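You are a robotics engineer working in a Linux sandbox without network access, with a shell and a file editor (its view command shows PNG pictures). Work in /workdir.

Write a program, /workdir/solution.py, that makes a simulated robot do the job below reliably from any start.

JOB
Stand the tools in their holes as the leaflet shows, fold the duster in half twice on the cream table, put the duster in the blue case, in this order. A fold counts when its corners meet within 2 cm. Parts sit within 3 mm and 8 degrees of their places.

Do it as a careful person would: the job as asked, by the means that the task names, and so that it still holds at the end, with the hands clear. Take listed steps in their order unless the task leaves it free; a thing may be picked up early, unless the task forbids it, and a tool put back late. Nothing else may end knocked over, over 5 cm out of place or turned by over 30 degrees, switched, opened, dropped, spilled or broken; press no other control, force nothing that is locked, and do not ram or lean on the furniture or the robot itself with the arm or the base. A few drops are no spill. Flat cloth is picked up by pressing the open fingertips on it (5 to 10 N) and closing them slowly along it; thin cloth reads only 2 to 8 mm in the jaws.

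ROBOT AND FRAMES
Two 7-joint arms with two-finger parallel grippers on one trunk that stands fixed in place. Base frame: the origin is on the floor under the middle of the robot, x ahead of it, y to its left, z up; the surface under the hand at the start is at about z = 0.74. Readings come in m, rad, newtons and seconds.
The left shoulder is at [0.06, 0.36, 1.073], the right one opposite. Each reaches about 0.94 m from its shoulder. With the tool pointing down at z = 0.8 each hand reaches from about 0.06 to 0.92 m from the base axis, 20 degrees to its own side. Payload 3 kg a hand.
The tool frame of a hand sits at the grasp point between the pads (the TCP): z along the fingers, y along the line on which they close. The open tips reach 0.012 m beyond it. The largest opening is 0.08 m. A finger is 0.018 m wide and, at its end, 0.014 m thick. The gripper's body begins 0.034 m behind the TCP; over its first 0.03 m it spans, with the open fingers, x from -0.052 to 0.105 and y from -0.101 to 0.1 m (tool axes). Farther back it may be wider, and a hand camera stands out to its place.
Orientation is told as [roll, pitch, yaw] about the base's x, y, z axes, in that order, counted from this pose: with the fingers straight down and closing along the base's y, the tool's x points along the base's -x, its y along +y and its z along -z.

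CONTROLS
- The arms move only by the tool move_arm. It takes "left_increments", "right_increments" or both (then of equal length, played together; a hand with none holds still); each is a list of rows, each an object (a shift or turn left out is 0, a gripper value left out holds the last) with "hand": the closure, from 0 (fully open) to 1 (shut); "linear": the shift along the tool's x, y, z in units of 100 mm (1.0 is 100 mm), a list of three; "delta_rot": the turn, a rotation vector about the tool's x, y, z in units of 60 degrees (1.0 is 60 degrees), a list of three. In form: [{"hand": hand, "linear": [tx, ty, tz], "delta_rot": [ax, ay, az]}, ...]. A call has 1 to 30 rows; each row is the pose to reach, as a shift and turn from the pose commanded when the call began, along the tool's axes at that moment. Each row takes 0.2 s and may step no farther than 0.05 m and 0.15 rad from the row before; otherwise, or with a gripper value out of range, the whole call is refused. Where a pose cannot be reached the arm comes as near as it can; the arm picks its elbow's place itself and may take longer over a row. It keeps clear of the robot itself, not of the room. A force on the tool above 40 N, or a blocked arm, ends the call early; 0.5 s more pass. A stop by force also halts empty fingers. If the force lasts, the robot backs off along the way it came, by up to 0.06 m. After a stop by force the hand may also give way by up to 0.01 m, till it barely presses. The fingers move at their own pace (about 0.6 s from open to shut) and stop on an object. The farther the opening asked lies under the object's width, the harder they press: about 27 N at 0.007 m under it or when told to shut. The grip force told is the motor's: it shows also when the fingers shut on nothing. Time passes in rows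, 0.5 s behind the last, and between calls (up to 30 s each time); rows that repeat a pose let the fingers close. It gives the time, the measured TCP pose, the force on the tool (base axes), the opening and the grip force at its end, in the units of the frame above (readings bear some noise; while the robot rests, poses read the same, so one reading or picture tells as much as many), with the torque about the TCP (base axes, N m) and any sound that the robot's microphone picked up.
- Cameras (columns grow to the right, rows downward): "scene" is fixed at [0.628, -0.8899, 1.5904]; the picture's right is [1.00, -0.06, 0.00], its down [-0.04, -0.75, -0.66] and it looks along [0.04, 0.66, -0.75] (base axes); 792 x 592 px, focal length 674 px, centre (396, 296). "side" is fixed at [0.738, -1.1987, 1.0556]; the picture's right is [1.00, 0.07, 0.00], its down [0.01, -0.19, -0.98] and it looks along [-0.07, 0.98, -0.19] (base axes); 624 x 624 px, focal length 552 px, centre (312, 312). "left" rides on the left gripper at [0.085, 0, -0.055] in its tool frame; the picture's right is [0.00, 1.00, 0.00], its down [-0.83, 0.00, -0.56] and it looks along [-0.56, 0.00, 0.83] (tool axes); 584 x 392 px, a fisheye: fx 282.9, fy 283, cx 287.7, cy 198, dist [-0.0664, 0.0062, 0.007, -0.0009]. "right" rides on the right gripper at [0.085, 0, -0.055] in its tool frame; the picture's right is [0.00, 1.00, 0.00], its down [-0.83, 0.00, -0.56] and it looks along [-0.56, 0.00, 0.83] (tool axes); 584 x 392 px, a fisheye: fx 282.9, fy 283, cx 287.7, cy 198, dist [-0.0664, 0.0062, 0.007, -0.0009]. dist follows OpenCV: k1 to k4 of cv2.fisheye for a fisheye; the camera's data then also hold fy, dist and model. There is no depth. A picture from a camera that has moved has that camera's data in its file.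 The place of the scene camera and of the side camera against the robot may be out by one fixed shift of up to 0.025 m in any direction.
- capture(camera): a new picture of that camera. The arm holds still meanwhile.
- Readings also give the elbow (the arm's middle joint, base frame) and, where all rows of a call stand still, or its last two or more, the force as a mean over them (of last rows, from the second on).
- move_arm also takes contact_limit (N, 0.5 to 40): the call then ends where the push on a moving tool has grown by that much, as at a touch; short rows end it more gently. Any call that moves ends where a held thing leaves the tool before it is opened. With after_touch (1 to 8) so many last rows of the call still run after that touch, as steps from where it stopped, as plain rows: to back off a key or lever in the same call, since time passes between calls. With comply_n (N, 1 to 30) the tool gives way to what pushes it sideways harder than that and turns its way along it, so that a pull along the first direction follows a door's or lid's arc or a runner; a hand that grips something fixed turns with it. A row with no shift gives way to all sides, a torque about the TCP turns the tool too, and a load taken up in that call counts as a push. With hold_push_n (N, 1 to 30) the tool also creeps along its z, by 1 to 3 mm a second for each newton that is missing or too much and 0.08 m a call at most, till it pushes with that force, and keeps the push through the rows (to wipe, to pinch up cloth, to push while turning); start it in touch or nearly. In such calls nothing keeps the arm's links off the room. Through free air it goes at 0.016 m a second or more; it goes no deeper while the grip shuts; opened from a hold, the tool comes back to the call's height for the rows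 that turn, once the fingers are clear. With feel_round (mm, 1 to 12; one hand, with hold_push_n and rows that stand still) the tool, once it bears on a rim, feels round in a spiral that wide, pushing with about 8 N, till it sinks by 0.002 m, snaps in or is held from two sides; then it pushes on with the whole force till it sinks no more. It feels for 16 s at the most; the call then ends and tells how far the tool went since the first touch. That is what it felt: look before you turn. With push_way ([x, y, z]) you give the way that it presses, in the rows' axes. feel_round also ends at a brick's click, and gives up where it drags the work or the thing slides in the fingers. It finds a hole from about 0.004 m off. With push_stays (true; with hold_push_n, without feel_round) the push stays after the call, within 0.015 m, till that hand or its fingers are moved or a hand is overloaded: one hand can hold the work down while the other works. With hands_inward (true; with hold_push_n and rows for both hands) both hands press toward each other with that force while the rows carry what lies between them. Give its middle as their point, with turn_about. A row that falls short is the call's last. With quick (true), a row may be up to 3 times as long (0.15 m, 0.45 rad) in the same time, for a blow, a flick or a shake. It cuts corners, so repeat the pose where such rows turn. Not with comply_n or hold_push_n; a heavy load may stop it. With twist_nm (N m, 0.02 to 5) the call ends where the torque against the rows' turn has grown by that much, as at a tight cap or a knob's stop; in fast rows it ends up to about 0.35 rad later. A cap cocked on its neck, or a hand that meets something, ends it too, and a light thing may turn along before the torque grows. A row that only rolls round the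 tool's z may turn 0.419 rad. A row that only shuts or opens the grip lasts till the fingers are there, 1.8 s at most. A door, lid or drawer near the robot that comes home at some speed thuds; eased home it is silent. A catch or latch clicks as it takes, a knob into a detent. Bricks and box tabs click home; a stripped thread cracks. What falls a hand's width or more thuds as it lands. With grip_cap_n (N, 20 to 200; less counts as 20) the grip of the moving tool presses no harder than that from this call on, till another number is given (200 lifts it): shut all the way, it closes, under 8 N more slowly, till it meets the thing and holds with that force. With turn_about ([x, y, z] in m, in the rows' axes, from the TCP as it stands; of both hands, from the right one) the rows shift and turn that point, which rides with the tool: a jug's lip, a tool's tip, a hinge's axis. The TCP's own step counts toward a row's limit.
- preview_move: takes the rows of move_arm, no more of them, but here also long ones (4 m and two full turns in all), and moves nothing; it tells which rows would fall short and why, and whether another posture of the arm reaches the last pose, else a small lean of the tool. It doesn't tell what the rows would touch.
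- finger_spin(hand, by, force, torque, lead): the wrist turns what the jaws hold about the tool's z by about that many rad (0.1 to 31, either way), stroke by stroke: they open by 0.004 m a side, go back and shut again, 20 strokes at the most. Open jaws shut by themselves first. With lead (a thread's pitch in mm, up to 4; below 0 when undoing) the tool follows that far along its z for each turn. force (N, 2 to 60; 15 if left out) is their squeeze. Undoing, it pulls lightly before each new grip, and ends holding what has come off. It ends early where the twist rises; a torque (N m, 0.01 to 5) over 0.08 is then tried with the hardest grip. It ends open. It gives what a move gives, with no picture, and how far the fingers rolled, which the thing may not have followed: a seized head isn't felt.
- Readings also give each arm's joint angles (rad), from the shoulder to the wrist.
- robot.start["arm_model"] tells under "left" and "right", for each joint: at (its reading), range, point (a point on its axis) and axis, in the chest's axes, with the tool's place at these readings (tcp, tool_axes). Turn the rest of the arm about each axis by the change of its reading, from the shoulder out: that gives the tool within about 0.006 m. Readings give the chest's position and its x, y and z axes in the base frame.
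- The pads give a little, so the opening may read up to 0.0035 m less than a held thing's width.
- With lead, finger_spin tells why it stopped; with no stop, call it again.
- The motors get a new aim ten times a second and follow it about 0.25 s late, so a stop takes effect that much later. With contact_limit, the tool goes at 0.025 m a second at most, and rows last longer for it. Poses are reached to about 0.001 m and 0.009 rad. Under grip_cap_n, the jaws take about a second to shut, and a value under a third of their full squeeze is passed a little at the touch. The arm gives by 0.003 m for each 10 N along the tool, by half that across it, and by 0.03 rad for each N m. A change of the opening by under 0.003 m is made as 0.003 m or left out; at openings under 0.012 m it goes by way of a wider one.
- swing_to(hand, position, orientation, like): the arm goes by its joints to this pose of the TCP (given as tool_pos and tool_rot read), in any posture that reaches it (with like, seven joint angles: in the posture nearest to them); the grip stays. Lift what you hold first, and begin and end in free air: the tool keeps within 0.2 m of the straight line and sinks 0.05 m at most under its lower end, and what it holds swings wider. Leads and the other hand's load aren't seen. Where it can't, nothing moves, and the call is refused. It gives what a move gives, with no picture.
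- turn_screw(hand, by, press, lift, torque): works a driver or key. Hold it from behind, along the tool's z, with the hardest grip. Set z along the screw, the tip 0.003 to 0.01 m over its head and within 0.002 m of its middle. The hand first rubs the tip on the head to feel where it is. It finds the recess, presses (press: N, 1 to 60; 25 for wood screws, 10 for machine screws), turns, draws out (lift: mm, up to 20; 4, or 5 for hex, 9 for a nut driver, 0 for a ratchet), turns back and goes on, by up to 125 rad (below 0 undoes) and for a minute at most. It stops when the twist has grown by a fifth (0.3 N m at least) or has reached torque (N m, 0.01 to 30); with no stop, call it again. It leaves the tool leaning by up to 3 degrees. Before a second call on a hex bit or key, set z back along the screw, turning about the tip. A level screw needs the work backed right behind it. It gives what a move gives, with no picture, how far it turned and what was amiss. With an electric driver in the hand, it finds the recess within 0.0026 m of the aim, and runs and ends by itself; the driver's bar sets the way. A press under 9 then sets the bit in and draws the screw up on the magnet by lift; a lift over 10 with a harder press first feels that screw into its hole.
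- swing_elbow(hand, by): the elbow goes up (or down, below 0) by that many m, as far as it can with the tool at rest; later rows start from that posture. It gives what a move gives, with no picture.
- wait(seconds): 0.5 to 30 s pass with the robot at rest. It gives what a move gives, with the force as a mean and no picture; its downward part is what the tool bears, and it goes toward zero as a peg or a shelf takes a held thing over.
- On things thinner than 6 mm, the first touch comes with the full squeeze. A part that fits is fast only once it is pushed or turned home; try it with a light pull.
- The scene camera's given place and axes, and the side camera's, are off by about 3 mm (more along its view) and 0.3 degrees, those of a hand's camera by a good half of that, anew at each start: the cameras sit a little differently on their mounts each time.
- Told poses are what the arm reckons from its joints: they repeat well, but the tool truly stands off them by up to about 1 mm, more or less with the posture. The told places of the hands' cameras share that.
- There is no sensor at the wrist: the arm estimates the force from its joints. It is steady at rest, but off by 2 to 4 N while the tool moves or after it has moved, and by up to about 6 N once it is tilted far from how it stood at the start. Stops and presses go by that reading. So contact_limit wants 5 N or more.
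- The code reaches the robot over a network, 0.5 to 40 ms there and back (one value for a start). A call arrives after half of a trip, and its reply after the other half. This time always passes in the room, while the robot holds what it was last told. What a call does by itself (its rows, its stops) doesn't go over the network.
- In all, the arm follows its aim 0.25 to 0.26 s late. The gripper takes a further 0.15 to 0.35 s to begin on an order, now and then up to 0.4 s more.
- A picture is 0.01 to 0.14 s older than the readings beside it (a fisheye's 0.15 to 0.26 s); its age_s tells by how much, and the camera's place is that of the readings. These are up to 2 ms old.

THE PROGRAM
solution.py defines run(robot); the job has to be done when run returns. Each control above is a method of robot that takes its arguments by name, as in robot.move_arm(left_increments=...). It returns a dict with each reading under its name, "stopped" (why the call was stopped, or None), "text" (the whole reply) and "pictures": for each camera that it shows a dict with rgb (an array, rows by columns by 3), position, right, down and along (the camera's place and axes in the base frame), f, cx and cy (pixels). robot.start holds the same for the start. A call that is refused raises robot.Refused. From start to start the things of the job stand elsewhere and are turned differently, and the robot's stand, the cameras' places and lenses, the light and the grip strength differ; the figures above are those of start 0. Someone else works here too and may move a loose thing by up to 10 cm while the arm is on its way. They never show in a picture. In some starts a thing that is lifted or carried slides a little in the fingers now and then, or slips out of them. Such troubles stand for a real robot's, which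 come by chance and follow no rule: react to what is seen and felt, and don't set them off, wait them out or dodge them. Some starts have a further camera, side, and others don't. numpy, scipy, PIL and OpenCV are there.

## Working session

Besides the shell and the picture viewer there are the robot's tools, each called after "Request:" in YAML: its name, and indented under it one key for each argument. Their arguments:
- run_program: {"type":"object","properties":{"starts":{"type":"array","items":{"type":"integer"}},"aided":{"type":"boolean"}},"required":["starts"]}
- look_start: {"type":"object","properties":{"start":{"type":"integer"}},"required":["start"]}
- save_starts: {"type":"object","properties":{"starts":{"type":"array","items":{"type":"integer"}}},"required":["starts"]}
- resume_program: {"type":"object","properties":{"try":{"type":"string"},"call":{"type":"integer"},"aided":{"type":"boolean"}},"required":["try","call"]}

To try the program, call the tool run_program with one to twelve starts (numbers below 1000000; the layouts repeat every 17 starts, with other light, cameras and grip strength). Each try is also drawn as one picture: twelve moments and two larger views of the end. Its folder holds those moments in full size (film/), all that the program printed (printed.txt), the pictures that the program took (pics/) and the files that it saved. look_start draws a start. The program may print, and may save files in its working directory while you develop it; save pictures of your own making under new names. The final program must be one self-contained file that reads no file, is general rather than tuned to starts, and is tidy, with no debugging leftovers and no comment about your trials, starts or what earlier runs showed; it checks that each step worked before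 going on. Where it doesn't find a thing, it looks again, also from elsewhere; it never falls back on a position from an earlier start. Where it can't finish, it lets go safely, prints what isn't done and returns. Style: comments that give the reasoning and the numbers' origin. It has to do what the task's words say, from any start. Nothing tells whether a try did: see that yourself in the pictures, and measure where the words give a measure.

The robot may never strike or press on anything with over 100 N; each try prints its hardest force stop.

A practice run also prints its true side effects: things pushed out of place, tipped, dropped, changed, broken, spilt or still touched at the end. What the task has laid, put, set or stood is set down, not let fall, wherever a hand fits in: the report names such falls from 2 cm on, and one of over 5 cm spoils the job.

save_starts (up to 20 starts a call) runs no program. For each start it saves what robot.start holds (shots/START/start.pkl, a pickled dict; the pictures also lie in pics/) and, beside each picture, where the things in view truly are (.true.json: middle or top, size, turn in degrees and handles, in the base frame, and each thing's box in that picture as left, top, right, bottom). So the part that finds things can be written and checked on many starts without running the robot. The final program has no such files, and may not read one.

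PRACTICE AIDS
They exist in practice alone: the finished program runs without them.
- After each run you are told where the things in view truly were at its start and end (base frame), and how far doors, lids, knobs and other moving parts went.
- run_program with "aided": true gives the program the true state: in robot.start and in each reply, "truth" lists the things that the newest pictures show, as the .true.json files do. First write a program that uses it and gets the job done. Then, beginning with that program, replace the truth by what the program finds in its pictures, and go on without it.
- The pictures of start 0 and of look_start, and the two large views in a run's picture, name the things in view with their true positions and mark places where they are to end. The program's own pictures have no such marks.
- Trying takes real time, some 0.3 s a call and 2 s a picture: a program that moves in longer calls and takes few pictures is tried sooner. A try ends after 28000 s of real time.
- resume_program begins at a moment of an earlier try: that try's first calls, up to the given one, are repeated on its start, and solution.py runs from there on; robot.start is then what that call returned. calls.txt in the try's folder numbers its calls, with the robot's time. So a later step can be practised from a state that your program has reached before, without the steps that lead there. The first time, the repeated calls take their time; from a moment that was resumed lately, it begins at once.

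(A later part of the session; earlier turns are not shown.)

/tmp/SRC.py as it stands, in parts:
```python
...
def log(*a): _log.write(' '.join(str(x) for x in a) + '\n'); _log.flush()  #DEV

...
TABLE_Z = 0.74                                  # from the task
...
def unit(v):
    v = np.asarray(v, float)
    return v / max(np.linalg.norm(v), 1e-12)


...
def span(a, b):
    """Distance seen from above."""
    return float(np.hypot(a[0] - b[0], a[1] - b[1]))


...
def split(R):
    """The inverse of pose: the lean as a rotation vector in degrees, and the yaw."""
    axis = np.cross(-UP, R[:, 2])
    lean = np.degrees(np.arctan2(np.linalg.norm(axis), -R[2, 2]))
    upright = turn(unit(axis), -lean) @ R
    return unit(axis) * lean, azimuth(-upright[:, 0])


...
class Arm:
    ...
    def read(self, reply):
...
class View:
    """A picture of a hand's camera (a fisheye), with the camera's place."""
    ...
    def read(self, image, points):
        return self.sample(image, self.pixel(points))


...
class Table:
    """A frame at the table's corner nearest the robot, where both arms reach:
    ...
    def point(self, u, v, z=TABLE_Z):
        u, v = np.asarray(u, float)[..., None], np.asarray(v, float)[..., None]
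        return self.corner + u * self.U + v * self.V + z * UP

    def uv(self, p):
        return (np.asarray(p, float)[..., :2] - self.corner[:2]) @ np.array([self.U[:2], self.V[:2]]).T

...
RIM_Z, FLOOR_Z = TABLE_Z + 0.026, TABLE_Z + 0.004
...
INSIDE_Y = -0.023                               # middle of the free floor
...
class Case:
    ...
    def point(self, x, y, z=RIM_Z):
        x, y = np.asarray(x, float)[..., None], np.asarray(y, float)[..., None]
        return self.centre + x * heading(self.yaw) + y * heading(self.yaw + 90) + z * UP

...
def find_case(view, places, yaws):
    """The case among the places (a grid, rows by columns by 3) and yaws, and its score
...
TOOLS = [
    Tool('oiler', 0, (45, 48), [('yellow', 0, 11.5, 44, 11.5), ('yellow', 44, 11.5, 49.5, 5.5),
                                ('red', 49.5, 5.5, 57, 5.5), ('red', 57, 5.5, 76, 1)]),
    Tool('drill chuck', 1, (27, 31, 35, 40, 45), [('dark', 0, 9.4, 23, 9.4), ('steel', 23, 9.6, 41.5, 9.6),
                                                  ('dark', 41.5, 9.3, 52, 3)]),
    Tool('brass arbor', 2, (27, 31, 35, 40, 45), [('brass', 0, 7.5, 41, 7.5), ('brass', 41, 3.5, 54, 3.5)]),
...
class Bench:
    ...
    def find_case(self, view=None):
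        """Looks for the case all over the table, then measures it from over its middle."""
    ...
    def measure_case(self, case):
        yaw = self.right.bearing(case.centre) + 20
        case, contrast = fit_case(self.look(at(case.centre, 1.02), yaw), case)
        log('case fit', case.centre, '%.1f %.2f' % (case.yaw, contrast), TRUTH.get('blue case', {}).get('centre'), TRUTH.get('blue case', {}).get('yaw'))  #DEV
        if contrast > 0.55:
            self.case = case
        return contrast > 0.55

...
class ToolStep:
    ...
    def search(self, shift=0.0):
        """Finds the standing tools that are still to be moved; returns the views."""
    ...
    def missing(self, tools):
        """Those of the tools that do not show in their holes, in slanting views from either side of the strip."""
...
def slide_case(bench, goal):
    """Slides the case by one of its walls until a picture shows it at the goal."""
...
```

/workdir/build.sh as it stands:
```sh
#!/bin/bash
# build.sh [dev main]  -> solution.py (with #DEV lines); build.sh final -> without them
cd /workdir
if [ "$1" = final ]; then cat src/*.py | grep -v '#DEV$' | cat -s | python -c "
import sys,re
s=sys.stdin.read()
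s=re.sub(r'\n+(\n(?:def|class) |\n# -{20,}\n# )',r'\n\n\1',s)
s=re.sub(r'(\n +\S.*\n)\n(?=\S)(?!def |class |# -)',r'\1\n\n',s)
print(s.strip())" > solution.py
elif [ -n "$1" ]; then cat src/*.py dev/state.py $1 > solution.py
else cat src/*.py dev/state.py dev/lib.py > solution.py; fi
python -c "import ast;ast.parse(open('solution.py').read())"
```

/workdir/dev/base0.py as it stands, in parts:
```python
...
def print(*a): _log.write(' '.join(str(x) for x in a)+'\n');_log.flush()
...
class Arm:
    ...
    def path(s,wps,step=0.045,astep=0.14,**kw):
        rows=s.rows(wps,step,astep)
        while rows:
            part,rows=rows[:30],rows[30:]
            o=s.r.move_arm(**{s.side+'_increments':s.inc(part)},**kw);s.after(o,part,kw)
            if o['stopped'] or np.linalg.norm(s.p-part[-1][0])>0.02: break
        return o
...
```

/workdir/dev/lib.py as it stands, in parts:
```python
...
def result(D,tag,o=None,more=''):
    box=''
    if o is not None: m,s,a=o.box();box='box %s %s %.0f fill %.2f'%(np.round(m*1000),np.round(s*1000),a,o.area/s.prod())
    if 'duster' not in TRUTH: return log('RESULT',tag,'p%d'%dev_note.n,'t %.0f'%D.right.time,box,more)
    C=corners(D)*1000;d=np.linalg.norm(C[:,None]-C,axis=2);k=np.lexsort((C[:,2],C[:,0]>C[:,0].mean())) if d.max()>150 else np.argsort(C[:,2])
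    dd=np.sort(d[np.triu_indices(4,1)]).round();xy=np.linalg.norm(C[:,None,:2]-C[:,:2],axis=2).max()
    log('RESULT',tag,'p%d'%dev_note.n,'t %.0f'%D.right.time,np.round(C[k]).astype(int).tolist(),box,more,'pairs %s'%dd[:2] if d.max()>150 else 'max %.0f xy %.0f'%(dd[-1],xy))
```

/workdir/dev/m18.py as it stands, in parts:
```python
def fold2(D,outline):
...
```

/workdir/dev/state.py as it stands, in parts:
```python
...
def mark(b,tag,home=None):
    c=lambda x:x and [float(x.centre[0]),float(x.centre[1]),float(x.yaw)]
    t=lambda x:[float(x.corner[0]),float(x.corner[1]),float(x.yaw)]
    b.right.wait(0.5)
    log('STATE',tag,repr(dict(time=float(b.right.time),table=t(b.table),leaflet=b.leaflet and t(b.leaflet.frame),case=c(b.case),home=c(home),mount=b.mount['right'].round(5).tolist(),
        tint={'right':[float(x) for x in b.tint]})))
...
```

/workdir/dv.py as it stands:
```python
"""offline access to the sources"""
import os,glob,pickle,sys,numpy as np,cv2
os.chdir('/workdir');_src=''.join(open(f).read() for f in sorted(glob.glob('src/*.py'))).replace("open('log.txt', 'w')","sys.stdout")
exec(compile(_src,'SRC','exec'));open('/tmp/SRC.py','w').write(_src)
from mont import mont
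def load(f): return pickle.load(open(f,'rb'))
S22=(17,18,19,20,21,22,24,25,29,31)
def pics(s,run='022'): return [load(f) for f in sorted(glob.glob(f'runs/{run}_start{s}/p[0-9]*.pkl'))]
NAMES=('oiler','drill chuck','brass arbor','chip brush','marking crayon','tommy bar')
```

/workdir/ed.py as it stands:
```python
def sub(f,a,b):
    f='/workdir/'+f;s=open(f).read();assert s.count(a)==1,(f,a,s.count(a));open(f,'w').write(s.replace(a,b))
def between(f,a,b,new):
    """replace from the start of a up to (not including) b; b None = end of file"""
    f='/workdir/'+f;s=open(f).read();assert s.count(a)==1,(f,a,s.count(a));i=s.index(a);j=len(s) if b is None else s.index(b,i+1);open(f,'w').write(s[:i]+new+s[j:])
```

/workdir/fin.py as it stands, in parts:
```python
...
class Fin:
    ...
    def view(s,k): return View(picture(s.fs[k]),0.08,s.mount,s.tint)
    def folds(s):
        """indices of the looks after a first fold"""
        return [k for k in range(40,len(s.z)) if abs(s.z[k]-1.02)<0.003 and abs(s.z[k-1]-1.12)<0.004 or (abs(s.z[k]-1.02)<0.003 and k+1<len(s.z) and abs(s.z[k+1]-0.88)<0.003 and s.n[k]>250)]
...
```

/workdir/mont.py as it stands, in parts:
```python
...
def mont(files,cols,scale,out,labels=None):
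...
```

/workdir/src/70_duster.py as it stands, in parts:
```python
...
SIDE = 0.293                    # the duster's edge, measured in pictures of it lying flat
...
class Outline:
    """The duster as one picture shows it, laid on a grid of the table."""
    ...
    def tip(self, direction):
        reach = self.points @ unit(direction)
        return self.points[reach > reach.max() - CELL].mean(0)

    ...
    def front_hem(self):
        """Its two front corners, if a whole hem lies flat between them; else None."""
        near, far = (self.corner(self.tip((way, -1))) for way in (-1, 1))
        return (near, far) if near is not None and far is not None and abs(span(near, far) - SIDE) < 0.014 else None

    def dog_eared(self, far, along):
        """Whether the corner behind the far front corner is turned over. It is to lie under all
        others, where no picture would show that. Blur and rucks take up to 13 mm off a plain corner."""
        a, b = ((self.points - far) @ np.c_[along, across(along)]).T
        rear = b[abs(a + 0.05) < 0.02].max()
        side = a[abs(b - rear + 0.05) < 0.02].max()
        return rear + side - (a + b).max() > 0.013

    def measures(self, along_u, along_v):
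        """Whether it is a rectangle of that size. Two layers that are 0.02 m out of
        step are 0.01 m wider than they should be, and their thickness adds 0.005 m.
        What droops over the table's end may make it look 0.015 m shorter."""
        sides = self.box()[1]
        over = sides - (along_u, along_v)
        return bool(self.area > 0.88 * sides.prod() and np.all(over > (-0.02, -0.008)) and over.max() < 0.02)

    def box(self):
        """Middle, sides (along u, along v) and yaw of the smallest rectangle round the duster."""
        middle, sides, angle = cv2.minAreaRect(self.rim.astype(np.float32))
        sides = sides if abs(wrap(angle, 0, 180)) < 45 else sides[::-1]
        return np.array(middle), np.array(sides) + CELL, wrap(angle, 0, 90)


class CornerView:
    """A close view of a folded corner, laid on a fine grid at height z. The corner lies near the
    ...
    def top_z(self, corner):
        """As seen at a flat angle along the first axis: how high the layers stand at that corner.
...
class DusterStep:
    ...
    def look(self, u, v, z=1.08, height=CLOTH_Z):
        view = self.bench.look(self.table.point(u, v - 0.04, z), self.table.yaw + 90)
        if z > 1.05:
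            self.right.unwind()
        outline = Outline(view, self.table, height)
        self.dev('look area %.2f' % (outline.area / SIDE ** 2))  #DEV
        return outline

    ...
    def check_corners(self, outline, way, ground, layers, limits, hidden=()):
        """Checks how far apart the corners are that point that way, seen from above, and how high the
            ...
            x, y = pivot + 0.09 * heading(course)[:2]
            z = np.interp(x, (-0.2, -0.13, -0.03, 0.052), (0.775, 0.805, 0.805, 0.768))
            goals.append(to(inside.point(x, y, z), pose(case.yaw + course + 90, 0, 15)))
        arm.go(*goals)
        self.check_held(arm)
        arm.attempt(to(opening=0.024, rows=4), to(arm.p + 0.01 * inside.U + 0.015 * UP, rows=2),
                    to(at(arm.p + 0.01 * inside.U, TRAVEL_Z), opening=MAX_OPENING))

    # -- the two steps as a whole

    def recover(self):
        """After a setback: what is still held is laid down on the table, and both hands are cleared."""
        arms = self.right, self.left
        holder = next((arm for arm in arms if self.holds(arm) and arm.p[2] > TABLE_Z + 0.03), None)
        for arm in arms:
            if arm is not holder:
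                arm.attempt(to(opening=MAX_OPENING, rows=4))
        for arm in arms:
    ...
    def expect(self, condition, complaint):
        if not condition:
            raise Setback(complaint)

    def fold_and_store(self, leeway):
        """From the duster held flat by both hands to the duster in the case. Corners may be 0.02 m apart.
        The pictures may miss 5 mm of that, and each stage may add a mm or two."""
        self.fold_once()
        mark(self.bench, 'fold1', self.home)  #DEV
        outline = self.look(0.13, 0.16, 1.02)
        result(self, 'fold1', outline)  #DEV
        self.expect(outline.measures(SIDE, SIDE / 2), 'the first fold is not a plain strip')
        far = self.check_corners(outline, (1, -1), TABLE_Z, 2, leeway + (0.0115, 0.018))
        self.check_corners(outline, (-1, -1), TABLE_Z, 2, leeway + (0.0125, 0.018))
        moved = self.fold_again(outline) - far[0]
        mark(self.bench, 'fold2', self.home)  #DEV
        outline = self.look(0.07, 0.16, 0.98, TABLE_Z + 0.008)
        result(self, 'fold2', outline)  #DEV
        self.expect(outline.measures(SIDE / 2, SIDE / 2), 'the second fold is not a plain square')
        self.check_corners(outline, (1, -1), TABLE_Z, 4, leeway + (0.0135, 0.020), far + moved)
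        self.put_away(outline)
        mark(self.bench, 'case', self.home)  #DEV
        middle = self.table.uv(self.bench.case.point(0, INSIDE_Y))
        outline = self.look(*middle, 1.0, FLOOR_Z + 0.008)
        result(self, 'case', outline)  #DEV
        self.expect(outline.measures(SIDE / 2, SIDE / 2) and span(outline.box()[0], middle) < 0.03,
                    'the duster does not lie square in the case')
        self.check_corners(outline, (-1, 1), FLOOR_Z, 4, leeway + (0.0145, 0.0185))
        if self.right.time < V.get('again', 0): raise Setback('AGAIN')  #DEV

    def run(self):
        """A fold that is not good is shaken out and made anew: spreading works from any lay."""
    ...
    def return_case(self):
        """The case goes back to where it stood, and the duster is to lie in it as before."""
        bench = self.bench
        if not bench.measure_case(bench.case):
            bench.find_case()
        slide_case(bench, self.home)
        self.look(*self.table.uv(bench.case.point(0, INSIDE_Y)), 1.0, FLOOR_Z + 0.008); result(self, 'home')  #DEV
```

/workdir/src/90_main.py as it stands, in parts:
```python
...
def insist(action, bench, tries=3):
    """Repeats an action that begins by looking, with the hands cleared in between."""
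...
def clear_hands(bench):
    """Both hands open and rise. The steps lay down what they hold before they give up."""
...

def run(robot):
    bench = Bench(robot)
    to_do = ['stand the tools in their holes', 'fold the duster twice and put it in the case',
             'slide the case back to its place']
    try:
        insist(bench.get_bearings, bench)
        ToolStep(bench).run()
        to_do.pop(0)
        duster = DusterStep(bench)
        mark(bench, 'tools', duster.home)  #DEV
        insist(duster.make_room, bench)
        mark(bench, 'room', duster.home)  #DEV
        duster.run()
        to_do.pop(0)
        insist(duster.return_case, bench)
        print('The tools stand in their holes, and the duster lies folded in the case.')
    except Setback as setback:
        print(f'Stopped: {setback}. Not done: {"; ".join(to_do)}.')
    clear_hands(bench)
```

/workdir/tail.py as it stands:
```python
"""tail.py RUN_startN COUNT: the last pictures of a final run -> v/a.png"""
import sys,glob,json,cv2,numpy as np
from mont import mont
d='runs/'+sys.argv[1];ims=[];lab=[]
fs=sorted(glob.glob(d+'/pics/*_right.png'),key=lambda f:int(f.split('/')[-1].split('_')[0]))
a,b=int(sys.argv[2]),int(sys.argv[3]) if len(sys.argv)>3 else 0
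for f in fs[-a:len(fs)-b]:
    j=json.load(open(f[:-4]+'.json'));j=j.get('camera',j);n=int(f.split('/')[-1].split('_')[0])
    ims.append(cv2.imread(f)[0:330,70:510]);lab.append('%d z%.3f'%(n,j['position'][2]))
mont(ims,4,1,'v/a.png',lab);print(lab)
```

View /workdir/v/a.png

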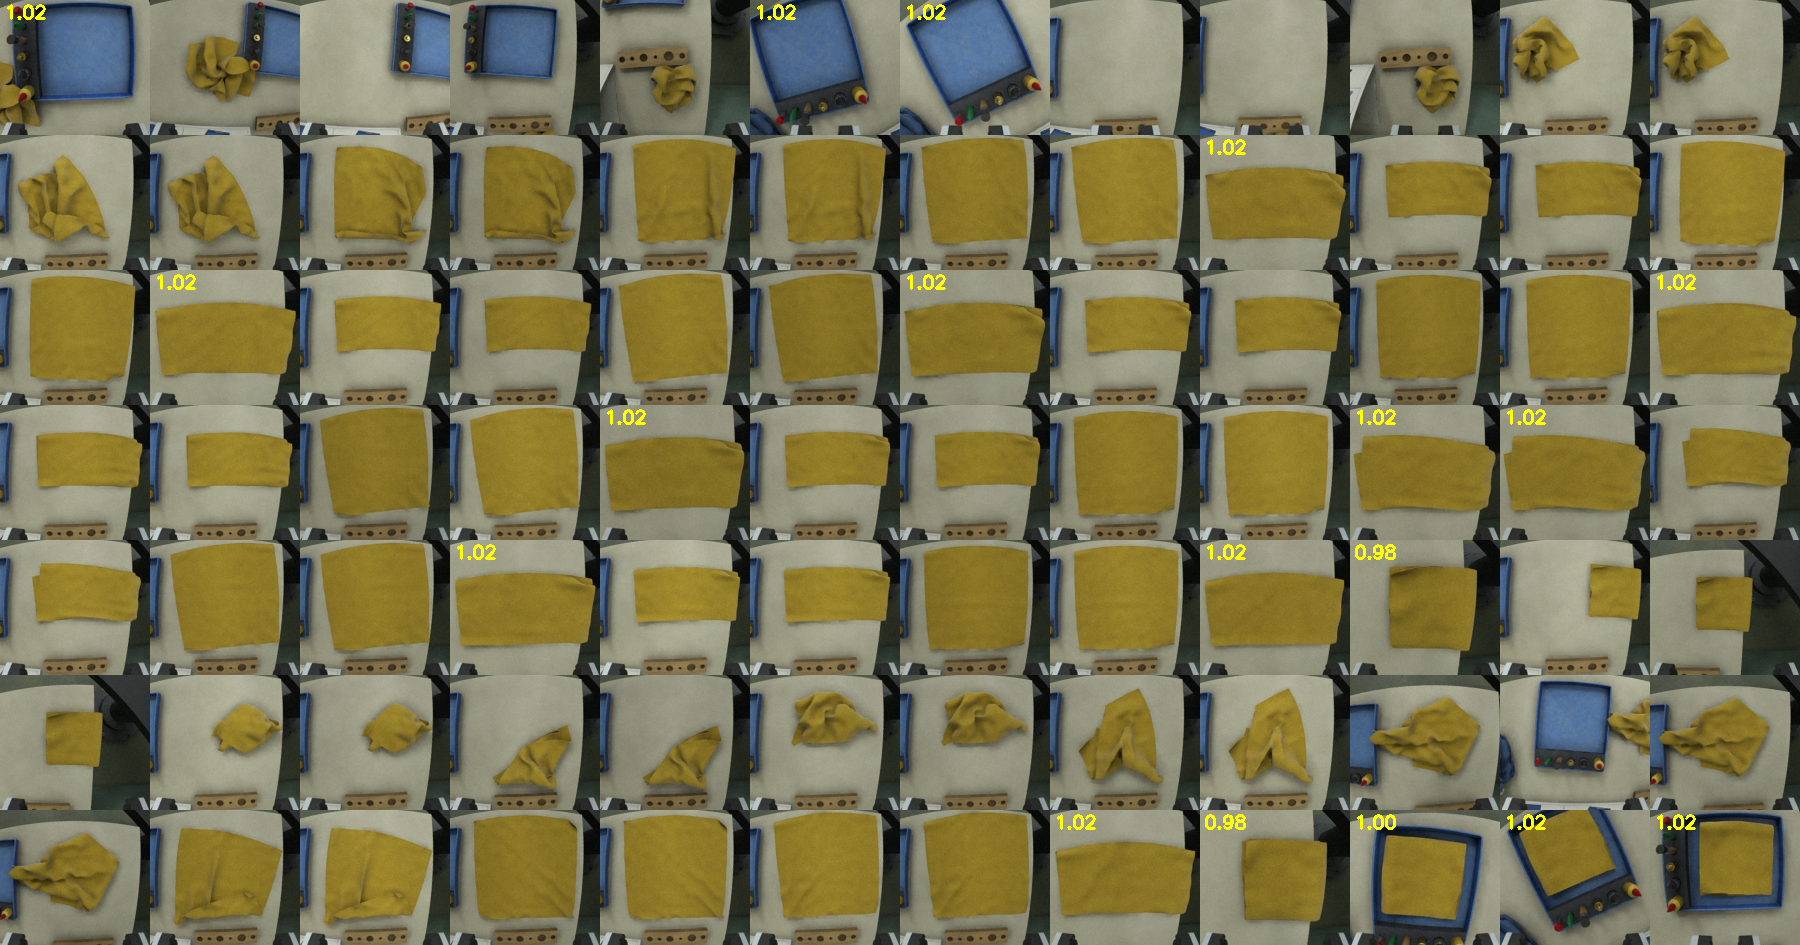

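```bash
cd /workdir; grep -n "DEV" src/10_motion.py | cut -c1-220; for d in runs/076_start166 runs/077_start183 runs/077_start173 runs/077_start174 runs/077_start176 runs/077_start178; do echo $d; grep -h -i "force" $d/log.txt | grep -v "touch\|contact" | cut -c1-190 | head -8; done
```

```text
8:import pickle, sys  #DEV
16:_log = open('log.txt', 'w')  #DEV
17:np.set_printoptions(precision=4, suppress=True, linewidth=200)  #DEV
18:def log(*a): _log.write(' '.join(str(x) for x in a) + '\n'); _log.flush()  #DEV
109:        self.force = np.array(reply[side + '_ft_force'])  #DEV
112:        self.text = reply['text']  #DEV
113:        self.time = reply['time']  #DEV
114:        self.elbow = np.array(reply[side + '_elbow'])  #DEV
206:        log(f'[{self.time:.0f}] swing', self.side, self.p, self.joints, self.stopped)  #DEV
233:        dev_note(self, reply)  #DEV
258:            if (short and not options) or (arm.stopped and 'contact_limit' not in options): log(f'[{arm.time:.0f}] !', arm.side, 'p', arm.p, 'off', arm.p - starts[arm][0], 'ang %.1f' % angle_between(arm.R, starts[arm
275:TRUTH = {}  #DEV
276:def dev_note(arm, reply):  #DEV
277:    T = {t['name']: t for t in reply.get('truth', [])}; TRUTH.update(T)  #DEV
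278:    dev_note.n = getattr(dev_note, 'n', 0) + 1  #DEV
279:    pickle.dump((reply['pictures'][arm.side], T, arm.p, arm.R), open('p%03d.pkl' % dev_note.n, 'wb'))  #DEV
280:dev_note.n = 0  #DEV
runs/076_start166
[1538] ! right p [ 0.5284 -0.287   0.7546] off [ 0.     -0.0011  0.    ] ang 0.2 q [ 0.408  0.489 -0.19   2.426  0.363  0.246 -2.494] F [ 0.9  0.3 -0.6] stopped in row 13 (right hand): the f
[1638] ! right p [ 0.3462 -0.2165  0.753 ] off [-0.0004 -0.0002  0.0004] ang 0.1 q [ 0.463  0.312 -0.033  2.896 -0.136 -0.068 -1.025] F [ 0.7  0.6 -0.2] stopped in row 3 (right hand): the fo
[1643] ! right p [ 0.3468 -0.2163  0.7527] off [ 0.0006  0.0002 -0.0003] ang 0.0 q [ 0.461  0.314 -0.031  2.892 -0.138 -0.066 -1.025] F [0.5 0.  1.9] stopped in row 13 (right hand): the forc
[1667] ! right p [ 0.4443 -0.254   0.7525] off [0.     0.0004 0.    ] ang 0.2 q [ 0.077  0.393  0.103  2.656 -0.398  0.101  0.239] F [ 0.1 -1.2  0.6] stopped in row 10 (right hand): the forc
[1669] ! right p [ 0.444  -0.254   0.7526] off [-0.0003  0.      0.0001] ang 0.1 q [ 0.077  0.393  0.103  2.656 -0.398  0.101  0.239] F [ 0.5 -0.3 -0.4] stopped in row 3 (right hand): the fo
[2194] ! left p [ 0.2282 -0.1845  0.755 ] off [-0.0007  0.0009  0.0001] ang 0.2 q [ 1.1    0.627  0.113  2.166 -0.634  0.222  0.937] F [ 0.2 -0.5  0.6] stopped in row 7 (left hand): the forc
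[2218] ! right p [ 0.3629 -0.3371  0.7559] off [0.0002 0.001  0.0009] ang 0.1 q [ 0.639  0.311 -0.398  2.791  1.1    0.316 -3.133] F [-0.4  0.4 -0.4] stopped in row 12 (right hand): the forc
[2541] ! right p [ 0.3671 -0.2452  0.7558] off [ 0.     -0.0001  0.    ] ang 0.3 q [ 0.548  0.307 -0.098  2.723  1.456  0.3   -2.738] F [-3.5  1.2  9.8] stopped in row 10 (right hand): the f
runs/077_start183
runs/077_start173
[369] ! right p [ 0.4449 -0.3783  0.7539] off [-0.0001  0.0002  0.    ] ang 0.2 q [ 0.408  0.405 -0.333  2.592  1.241  0.332 -2.513] F [-1.2  0.1  3. ] stopped in row 10 (right hand): the fo
[1473] ! left p [ 0.3695 -0.0727  0.7562] off [0.0002 0.0005 0.0001] ang 0.6 q [ 0.665  0.581  0.304  2.321  0.529  0.073 -1.316] F [3.7 2.2 0.4] stopped in row 11 (left hand): the force on 
[2027] ! right p [ 0.5395 -0.2788  0.7563] off [-0.0013  0.0005  0.0001] ang 0.3 q [ 0.576  0.545 -0.456  2.398 -1.03   0.051 -1.21 ] F [ 0.8 -1.9  1.8] stopped in row 7 (right hand): the fo
runs/077_start174
[2068] ! right p [ 0.555  -0.3542  0.7547] off [0.0006 0.0006 0.0001] ang 0.4 q [-0.188  0.559  0.168  2.199  0.014  0.632 -2.758] F [ 0.  -2.2  1.2] stopped in row 10 (right hand): the forc
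runs/077_start176
[104] ! right p [ 0.3447 -0.2342  0.7796] off [-0.0003  0.0023 -0.0127] ang 0.0 q [-0.304  0.22   0.59   2.836 -0.511  0.333 -2.873] F [-0.7  0.4 -1.1] stopped in row 10 (right hand): the fo
feel foot 0.7524 [-0.7  0.4 -1.1] 0.0198 [0.0002 0.0022] stopped in row 10 (right hand): the force on the tool passed its limit at 40 N (the readings are from after the stop); the commanded 
[138] ! right p [ 0.3615 -0.2086  0.7793] off [-0.0003  0.0002 -0.0136] ang 0.5 q [-0.208  0.262  0.56   2.758 -0.464  0.377 -2.866] F [0.2 1.7 0.5] stopped in row 10 (right hand): the force
feel foot 0.7518 [0.2 1.7 0.5] 0.0152 [-0.0003  0.0002] stopped in row 10 (right hand): the force on the tool passed its limit at 40 N (the readings are from after the stop); the commanded p
[1194] ! right p [ 0.5224 -0.2936  0.7535] off [-0.0002  0.0002 -0.0031] ang 0.0 q [ 0.213  0.468 -0.051  2.457  0.099  0.215 -2.346] F [-0.5  0.6  0.9] stopped in row 1 (right hand): the fo
[1516] ! right p [ 0.5367 -0.2753  0.7561] off [-0.0003  0.0006  0.0003] ang 0.6 q [ 0.478  0.529 -0.37   2.377 -1.222  0.073 -1.105] F [0.7 0.6 1.2] stopped in row 12 (right hand): the forc
runs/077_start178
```

```bash
cd /workdir; cat > /tmp/a.py <<'E'
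from fin import *
import fin,dv
dv.log=lambda *a:None
ims=[];lab=[]
for d in sorted(glob.glob('runs/08[01]_*')):
    F=Fin(os.path.basename(d));out=[]
    for k in F.folds():
        try:
            o=Outline(F.view(k),F.table)
            if not o.measures(SIDE,SIDE/2): out.append('box%s'%np.round(o.box()[1]*1e3).astype(int));continue
            z=TABLE_Z+0.005
            def corners(j,way):
                fr=Table(F.table.point(*o.tip(way)),F.table.yaw+o.box()[2]);cs=CornerView(F.view(j),fr,way,z).corners()
                return fr,cs,max(span(a,b) for a,b in itertools.combinations(cs,2))*1e3
            fr,cs,g=corners(k+1,(1,-1))
            if F.z[k+2]>0.86: out.append('F%.0f'%g);continue
            h=(CornerView(F.view(k+2),fr,(1,-1),z).top_z(cs[1])-TABLE_Z)*1e3
            if abs(F.z[k+3]-0.88)>0.03: out.append('Fh%.0f'%h);continue
            fr,cs,g=corners(k+3,(-1,-1))
            nxt=[j for j in range(k+4,len(F.z)) if abs(F.z[j]-1.12)<0.004 or abs(F.z[j]-1.02)<0.003];e=nxt[0]
            zs=np.array(F.z[k+4:e])
            if not (abs(zs-0.98)<0.003).any(): 
                out.append('N%.0f'%g if g>12.4 else 'fold2(%d)'%len(zs))
                if g>12.4 and len(ims)<24 and int(d[-3:]) in (200,190,192,202): ims.append(cv2.imread(F.fs[k+3])[40:300,150:450]);lab.append('%s %d %.0f'%(d[-3:],F.n[k+3],g))
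                continue
            out.append('C' if (abs(zs-1.0)<0.003).any() else 'T(%d)'%len(zs))
        except Exception as e: out.append(type(e).__name__)
    print(d[5:],int(d[-3:])%17,' '.join(out))
mont(ims,6,1,'v/a.png',lab)
E
time python - < /tmp/a.py
```

```text
080_start184 14 C
080_start185 15 C
080_start186 16 N19 box[314 155] N13 T(4) T(4) N15 C
080_start187 0 F42 T(4) F28 C
080_start188 1 T(4) N43 T(4) C
080_start189 2 box[298 163] Setback C
080_start190 3 N20 N15 F14 N25 T(4) T(3) N27 N25 T(3) N23 C
080_start191 4 C
080_start192 5 Fh19 box[315 167] box[305 167] box[314 161] box[309 166] N18 T(4) F29 F18 T(4) C
080_start193 6 F13 T(4) F21 F17 N17 C
080_start194 7 F17 F24 box[313 153] C
080_start195 8 C
081_start196 9 F19 C
081_start197 10 T(4) C
081_start198 11 T(4) T(4) C
081_start199 12 F23 C
081_start200 13 N29 N15 N26 N22 N19 box[312 166] N20 T(4) C
081_start201 14 C
081_start202 15 T(4) N30 box[316 168] Fh17 box[316 154] C
081_start203 16 F31 T(5) C
081_start204 0 N16 C
081_start205 1 C
081_start206 2 C
081_start207 3 T(5) box[316 154] T(4) box[312 159] F22 C
real	0m25.856s
user	0m24.778s
sys	0m1.373s
```

View /workdir/v/a.png

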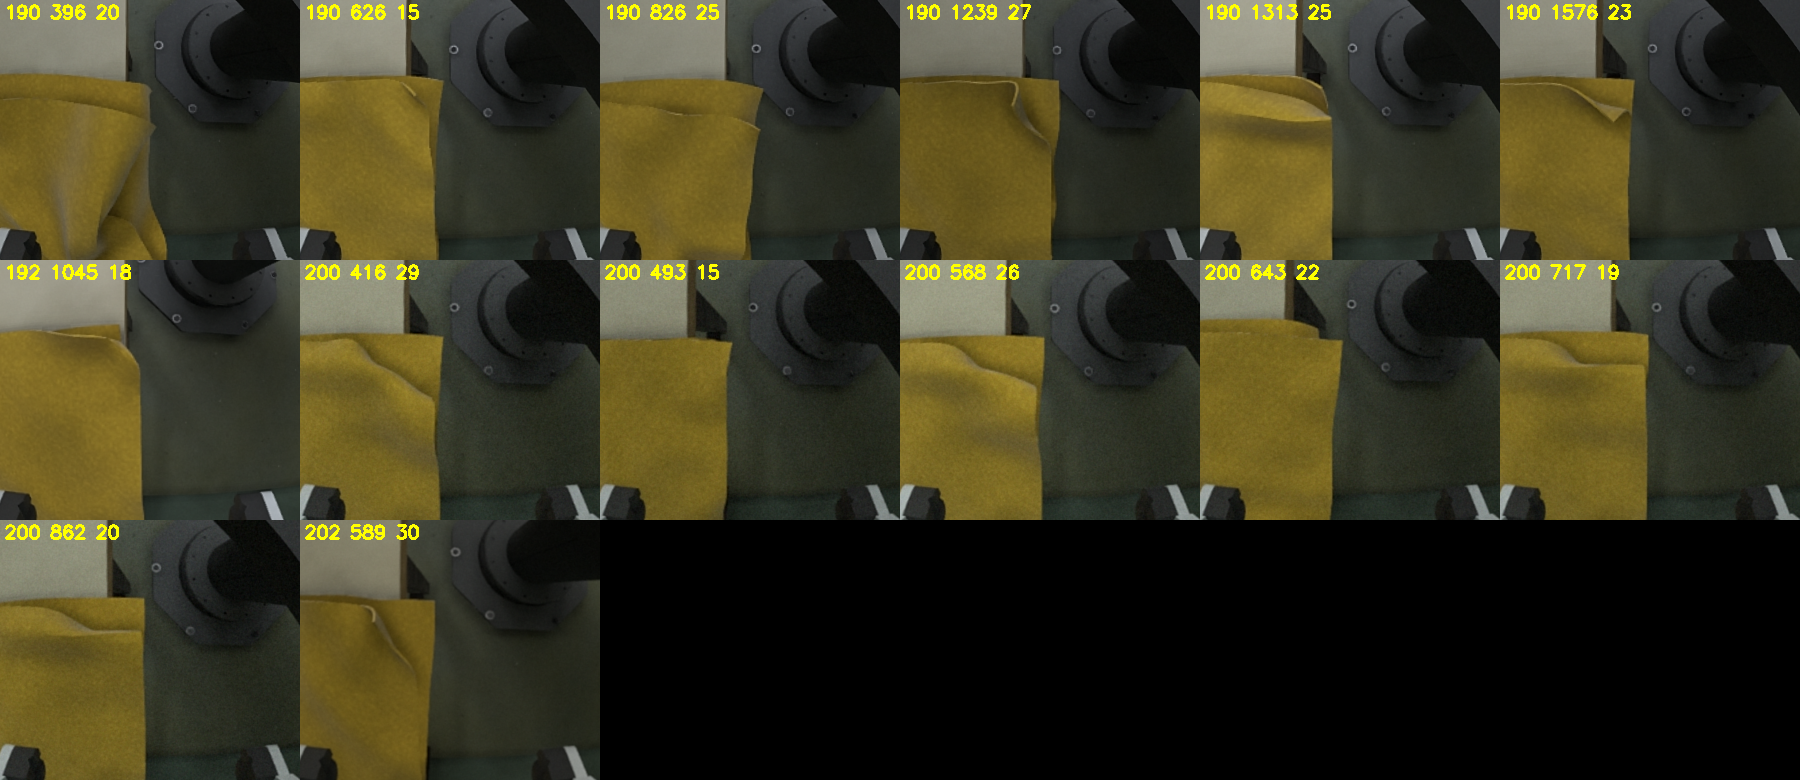

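```bash
cd /workdir; grep -n -B7 "RESULT fold1" runs/076_start166/log.txt | grep -v STATE | cut -c1-260 | head -40; grep -c "RESULT fold1" runs/07[2-7]_*/log.txt | tr '\n' ' ' | cut -c1-1800
```

```text
108-Q (0.1285, 0.09, 0.93, 0) [ 1.5  0.1 -0.3  2.4 -0.1  0.5  0.5] [ 0.1 -0.3  0.   2.8  0.   0.6 -2.2] w 0.0022 0.0024
109-Q (0.1285, -0.04, 0.84, -50) [ 1.2  0.5  0.1  2.2  1.8  0.6 -1.1] [ 0.5 -0.2 -0.9  3.  -0.6  0.3 -2.1] w 0.0022 0.0024
110-Q (0.1285, 0.205, 0.785, 0) [ 1.5  0.5 -0.4  2.4  0.8  0.2 -0.4] [ 0.9  0.5 -0.5  2.4  0.6  0.4 -2.5] w 0.0022 0.0024
111-Q (0.1285, 0.22, 0.768, 0) [ 1.4  0.5 -0.3  2.4  0.8  0.1 -0.5] [ 0.8  0.5 -0.5  2.4  0.7  0.4 -2.6] w 0.0022 0.0024
112-[501] swing left [0.3699 0.2177 1.1001] [ 0.431 -0.681 -0.002  2.627  0.003  1.196 -0.873] None
114-[507 p41] look area 0.50 [[-27, 106, -5], [-10, 98, -9], [279, 97, 4], [265, 90, 5]] w 0.0800 0.0800 elb 1.37 1.39
115:RESULT fold1 p41 t 507 [[-10, 98, -9], [-27, 106, -5], [279, 97, 4], [265, 90, 5]] box [126. 163.] [306. 161.] -0 fill 0.87  pairs [16. 20.]
--
130-Q (0.1285, 0.09, 0.93, 0) [ 1.4  0.1 -0.2  2.4 -0.1  0.5  0.5] [ 0.2 -0.2 -0.1  2.8 -0.   0.6 -2.2] w 0.0030 0.0024
131-Q (0.1285, -0.04, 0.84, -50) [ 1.2  0.5  0.1  2.2  1.8  0.6 -1.1] [ 0.4 -0.2 -0.7  3.  -0.4  0.3 -2.3] w 0.0030 0.0024
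132-Q (0.1285, 0.205, 0.785, 0) [ 1.5  0.5 -0.3  2.4  0.8  0.1 -0.4] [ 0.7  0.4 -0.4  2.4  0.4  0.3 -2.4] w 0.0028 0.0024
133-Q (0.1285, 0.22, 0.768, 0) [ 1.4  0.5 -0.3  2.4  0.8  0.1 -0.4] [ 0.7  0.5 -0.3  2.4  0.5  0.3 -2.5] w 0.0028 0.0024
134-[631] swing left [0.37   0.2172 1.0999] [ 0.435 -0.677 -0.002  2.623 -0.005  1.197 -0.874] None
136-[637 p44] look area 0.51 [[-11, 89, -3], [-13, 96, 0], [282, 92, 4], [282, 108, 1]] w 0.0800 0.0800 elb 1.37 1.39
137:RESULT fold1 p44 t 637 [[-11, 89, -3], [-13, 96, 0], [282, 108, 1], [282, 92, 4]] box [130. 163.] [306. 156.] 0 fill 0.92  pairs [ 8. 16.]
--
178-[909 p57] pinch right [0.2863 0.1704] yaw -177 touch 0.7542 True 7 [[312, 25, 1], [286, 319, 1], [-2, 295, 6], [21, 13, 15]] w 0.0024 0.0024 elb 1.29 1.32
179-Q (0.1285, 0.09, 0.93, 0) [ 0.7  0.1  0.5  2.4 -0.2  0.5  0.6] [ 0.2 -0.2 -0.2  2.8 -0.1  0.6 -2.2] w 0.0024 0.0024
180-Q (0.1285, -0.04, 0.84, -50) [ 0.5  0.7  0.9  2.1  1.6  0.2 -1.2] [ 0.3 -0.2 -0.6  3.  -0.4  0.3 -2.3] w 0.0024 0.0024
181-Q (0.1285, 0.205, 0.785, 0) [ 1.3  0.4 -0.2  2.5  0.4  0.1 -0.1] [ 0.6  0.4 -0.3  2.4  0.4  0.3 -2.4] w 0.0024 0.0024
182-Q (0.1285, 0.22, 0.768, 0) [ 1.2  0.5 -0.1  2.5  0.4  0.  -0.2] [ 0.6  0.5 -0.3  2.4  0.4  0.3 -2.4] w 0.0024 0.0024
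184-[933 p58] look area 0.52 [[281, 93, 6], [279, 97, 4], [-18, 91, 6], [-10, 107, 19]] w 0.0800 0.0800 elb 1.33 1.39
185:RESULT fold1 p58 t 933 [[-18, 91, 6], [-10, 107, 19], [279, 97, 4], [281, 93, 6]] box [128. 165.] [308. 157.] 1 fill 0.92  pairs [ 5. 22.]
--
222-[1157 p65] pinch right [0.2961 0.1744] yaw -178 touch 0.7545 True 7 [[307, 310, 18], [314, 31, 10], [18, 21, 4], [18, 314, 1]] w 0.0024 0.0032 elb 1.29 1.32
223-Q (0.1285, 0.09, 0.93, 0) [ 0.8  0.1  0.4  2.4 -0.2  0.5  0.6] [ 0.2 -0.2 -0.1  2.8 -0.   0.6 -2.2] w 0.0024 0.0024
224-Q (0.1285, -0.04, 0.84, -50) [ 0.5  0.7  0.9  2.1  1.7  0.2 -1.2] [ 0.4 -0.2 -0.7  3.  -0.4  0.3 -2.3] w 0.0024 0.0024
225-Q (0.1285, 0.205, 0.785, 0) [ 1.3  0.4 -0.2  2.5  0.4  0.1 -0.1] [ 0.7  0.4 -0.3  2.4  0.4  0.3 -2.4] w 0.0024 0.0024
226-Q (0.1285, 0.22, 0.768, 0) [ 1.2  0.5 -0.1  2.5  0.4  0.  -0.1] [ 0.6  0.5 -0.3  2.4  0.4  0.3 -2.4] w 0.0024 0.0024
228-[1179 p66] look area 0.52 [[283, 96, 1], [275, 94, 15], [-18, 94, 10], [-13, 94, 9]] w 0.0800 0.0800 elb 1.33 1.39
229:RESULT fold1 p66 t 1179 [[-13, 94, 9], [-18, 94, 10], [283, 96, 1], [275, 94, 15]] box [129. 164.] [308. 156.] 0 fill 0.93  pairs [ 5. 16.]
--
246-[1293 p70] pinch right [0.2901 0.1731] yaw 179 touch 0.7544 True 7 [[305, 25, 1], [295, 322, 1], [14, 317, 11], [15, 36, 14]] w 0.0024 0.0032 elb 1.29 1.31
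247-Q (0.1285, 0.09, 0.93, 0) [ 0.8  0.1  0.4  2.4 -0.2  0.5  0.6] [ 0.5 -0.3 -0.5  2.8 -0.2  0.6 -2.1] w 0.0024 0.0024
248-Q (0.1285, -0.04, 0.84, -50) [ 0.6  0.7  0.8  2.1  1.7  0.2 -1.2] [ 0.4 -0.2 -0.7  3.  -0.5  0.3 -2.2] w 0.0024 0.0024
249-Q (0.1285, 0.205, 0.785, 0) [ 1.3  0.4 -0.2  2.5  0.4  0.1 -0.1] [ 0.7  0.4 -0.4  2.4  0.5  0.3 -2.5] w 0.0024 0.0024
250-Q (0.1285, 0.22, 0.768, 0) [ 1.2  0.5 -0.1  2.5  0.4  0.  -0.2] [ 0.7  0.5 -0.4  2.4  0.5  0.4 -2.4] w 0.0024 0.0024
252-[1314 p71] look area 0.52 [[282, 94, 3], [278, 94, 1], [-17, 90, -5], [-10, 102, 20]] w 0.0800 0.0800 elb 1.33 1.39
253:RESULT fold1 p71 t 1314 [[-17, 90, -5], [-10, 102, 20], [278, 94, 1], [282, 94, 3]] box [132. 163.] [306. 158.] 0 fill 0.92  pairs [ 4. 28.]
--
runs/072_start123/log.txt:2 runs/072_start124/log.txt:1 runs/072_start125/log.txt:1 runs/072_start126/log.txt:1 runs/072_start127/log.txt:3 runs/072_start128/log.txt:1 runs/072_start129/log.txt:1 runs/072_start130/log.txt:1 runs/072_start131/log.txt:1 runs/072_start132/log.txt:2 runs/072_start133/log.txt:1 runs/072_start134/log.txt:2 runs/073_start135/log.txt:0 runs/073_start136/log.txt:0 runs/073_start137/log.txt:0 runs/073_start138/log.txt:0 runs/073_start139/log.txt:0 runs/073_start140/log.txt:0 runs/074_start141/log.txt:0 runs/074_start142/log.txt:0 runs/074_start143/log.txt:0 runs/074_start144/log.txt:0 runs/074_start145/log.txt:0 runs/074_start146/log.txt:0 runs/075_start147/log.txt:0 runs/075_start148/log.txt:0 runs/075_start149/log.txt:0 runs/075_start150/log.txt:0 runs/075_start151/log.txt:0 runs/075_start152/log.txt:0 runs/075_start153/log.txt:0 runs/075_start154/log.txt:0 runs/076_start155/log.txt:7 runs/076_start156/log.txt:8 runs/076_start157/log.txt:5 runs/076_start158/log.txt:9 runs/076_start159/log.txt:11 runs/076_start160/log.txt:4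 runs/076_start161/log.txt:13 runs/076_start162/log.txt:1 runs/076_start163/log.txt:3 runs/076_start164/log.txt:5 runs/076_start165/log.txt:2 runs/076_start166/log.txt:13 runs/077_start167/log.txt:5 runs/077_start168/log.txt:6 runs/077_start169/log.txt:0 runs/077_start170/log.txt:5 runs/077_start171/log.txt:5 runs/077_start172/log.txt:6 runs/077_start173/log.txt:8 runs/077_start174/log.txt:4 runs/077_start175/log.txt:5 runs/077_start176/log.txt:7 runs/077_start178/log.txt:3 runs/077_start183/log.txt:7 
```

```bash
cd /workdir; cat > /tmp/a.py <<'E'
import re,glob,ast,numpy as np,collections
R=collections.defaultdict(list)
for f in sorted(glob.glob('runs/07[2-7]_*/log.txt')):
    for l in open(f):
        if l.startswith('STATE'): S=eval(l.split(' ',2)[2])
        m=re.match(r'RESULT fold1 p(\d+) t \d+ (\[\[.*?\]\])',l)
        if m:
            C=np.array(ast.literal_eval(m[2]));C=C[np.argsort(C[:,0])]
            R[round(S['table'][0]/0.035)].append((np.hypot(*(C[0]-C[1])[:2]),np.hypot(*(C[2]-C[3])[:2]),S['table'][0]))
for k,v in sorted(R.items()):
    v=np.array(v);print('x %.3f n %d near ok %.2f med %.0f far ok %.2f med %.0f'%(v[:,2].mean(),len(v),(v[:,0]<12).mean(),np.median(v[:,0]),(v[:,1]<12).mean(),np.median(v[:,1])))
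E
python /tmp/a.py; ls runs/081_start200/film
```

```text
x 0.192 n 24 near ok 0.75 med 6 far ok 0.79 med 7
x 0.197 n 58 near ok 0.64 med 8 far ok 0.74 med 8
x 0.230 n 13 near ok 0.77 med 5 far ok 0.92 med 7
x 0.264 n 43 near ok 0.72 med 5 far ok 0.81 med 5
x 0.299 n 15 near ok 0.67 med 8 far ok 0.73 med 8
x 0.333 n 6 near ok 0.83 med 8 far ok 0.67 med 6
00_0s.png
01_49s.png
02_126s.png
03_207s.png
04_401s.png
05_629s.png
06_865s.png
07_1067s.png
08_1460s.png
09_1797s.png
10_2334s.png
11_2553s.png
```

```bash
cd /workdir; python - <<'E'
from ed import *
f='src/70_duster.py'
sub(f,'''        middle = self.table.uv(self.bench.case.point(0, INSIDE_Y))
        outline = self.look(*middle, 1.0, FLOOR_Z + 0.008)
        result(self, 'case', outline)  #DEV
        self.expect(outline.measures(SIDE / 2, SIDE / 2) and span(outline.box()[0], middle) < 0.03,
                    'the duster does not lie square in the case')
        self.check_corners(outline, (-1, 1), FLOOR_Z, 4, leeway + (0.0145, 0.0185))
''','''        self.check_corners(self.check_stored(), (-1, 1), FLOOR_Z, 4, leeway + (0.0145, 0.0185))
''')
sub(f,'''    # -- the two steps as a whole
''','''    def check_stored(self):
        """Checks that the duster lies as a square on the case's floor; returns its outline."""
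        middle = self.table.uv(self.bench.case.point(0, INSIDE_Y))
        outline = self.look(*middle, 1.0, FLOOR_Z + 0.008)
        result(self, 'case', outline)  #DEV
        self.expect(outline.measures(SIDE / 2, SIDE / 2) and span(outline.box()[0], middle) < 0.03,
                    'the duster does not lie square in the case')
        return outline

    # -- the two steps as a whole
''')
between(f,'''        """The case goes back to where it stood, and the duster''',None,'''        """The case goes back to where it stood."""
        bench = self.bench
        if not bench.measure_case(bench.case):
            bench.find_case()
        slide_case(bench, self.home)
''')
between('src/90_main.py','def run(robot):',None,'''def run(robot):
    bench = Bench(robot)
    to_do = ['stand the tools in their holes', 'fold the duster twice and put it in the case',
             'slide the case back to its place', 'see that the sliding has disturbed nothing']
    try:
        insist(bench.get_bearings, bench)
        tools = ToolStep(bench)
        tools.run()
        to_do.pop(0)
        duster = DusterStep(bench)
        mark(bench, 'tools', duster.home)  #DEV
        insist(duster.make_room, bench)
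        mark(bench, 'room', duster.home)  #DEV
        duster.run()
        to_do.pop(0)
        insist(duster.return_case, bench)
        to_do.pop(0)
        duster.check_stored()
        to_do = [f'stand the {tool.name} in its hole again' for tool in tools.missing(TOOLS)]
    except Setback as setback:
        print(f'Stopped: {setback}.')
    clear_hands(bench)
    if to_do:
        print(f'Not done: {"; ".join(to_do)}.')
    else:
        print('The tools stand in their holes, and the duster lies folded in the case.')
''')
E
./build.sh final; python unused.py; cat > /tmp/a.py <<'E'
from fin import *
import re
# the last look of the logged runs, with the case back in its place
for f in sorted(glob.glob('runs/07[267]_*/log.txt')):
    L=open(f).read();m=re.search(r'RESULT home p(\d+)',L)
    if not m: continue
    S=eval([l for l in L.split('\n') if l.startswith('STATE')][-1].split(' ',2)[2]);tb=Table(S['table'][:2],S['table'][2])
    v=View(load(f[:-7]+'p%03d.pkl'%int(m[1]))[0],0.08,np.array(S['mount']),np.array(S['tint']['right'],np.float32))
    o=Outline(v,tb,FLOOR_Z+0.008);print(f[5:17],o.measures(SIDE/2,SIDE/2),np.round(o.box()[1]*1e3),'%.2f'%(o.area/o.box()[1].prod()),end='; ')
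F=Fin('081_start207');o=Outline(F.view(F.n.index(1099)),F.table);h=o.front_hem();print(o.dog_eared(h[1],unit(h[1]-h[0])))
F=Fin('081_start203');o=Outline(F.view(F.n.index(635)),F.table);h=o.front_hem();print(o.dog_eared(h[1],unit(h[1]-h[0])))
E
python - < /tmp/a.py
```

```text
undefined []
2219 lines; over 120: 0 max 120
076_start157 True [149. 149.] 0.96; 076_start160 True [149. 151.] 0.95; 076_start162 True [149. 150.] 0.95; 076_start163 True [150. 151.] 0.93; 076_start164 True [149. 154.] 0.94; 076_start165 True [149. 151.] 0.95; 077_start168 True [149. 149.] 0.95; 077_start171 True [151. 155.] 0.92; 077_start172 True [151. 149.] 0.95; 077_start176 True [149. 149.] 0.95; 077_start183 True [150. 152.] 0.94; True
False
```

```bash
cd /workdir; ./build.sh final; python unused.py; grep -c "DEV\|pickle\|open(" solution.py; grep -n "dog_eared\|check_stored\|top_z(corners\|folds - 20" solution.py; tail -28 solution.py; ls runs | tail -2; cp solution.py dev/final_082.py
```

```text
undefined []
2219 lines; over 120: 0 max 120
0
1588:    def dog_eared(self, far, along):
1945:        if outline.dog_eared(hem[1], along):
2062:            height = self.corner_view(frame, way, z, 1.8).top_z(corners[1]) - ground
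2091:    def check_stored(self):
2138:        self.check_corners(self.check_stored(), (-1, 1), FLOOR_Z, 4, leeway + (0.0145, 0.0185))
2151:                    return self.fold_and_store(np.clip([0.0002 * (folds - 1), 0.0005 * (folds - 20)], 0, (0.002, 0.01)))
2210:        duster.check_stored()
        except Setback as setback:
            print(f'The {arm.side} hand may not be clear: {setback}.')


def run(robot):
    bench = Bench(robot)
    to_do = ['stand the tools in their holes', 'fold the duster twice and put it in the case',
             'slide the case back to its place', 'see that the sliding has disturbed nothing']
    try:
        insist(bench.get_bearings, bench)
        tools = ToolStep(bench)
        tools.run()
        to_do.pop(0)
        duster = DusterStep(bench)
        insist(duster.make_room, bench)
        duster.run()
        to_do.pop(0)
        insist(duster.return_case, bench)
        to_do.pop(0)
        duster.check_stored()
        to_do = [f'stand the {tool.name} in its hole again' for tool in tools.missing(TOOLS)]
    except Setback as setback:
        print(f'Stopped: {setback}.')
    clear_hands(bench)
    if to_do:
        print(f'Not done: {"; ".join(to_do)}.')
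    else:
        print('The tools stand in their holes, and the duster lies folded in the case.')
081_start206
081_start207
```

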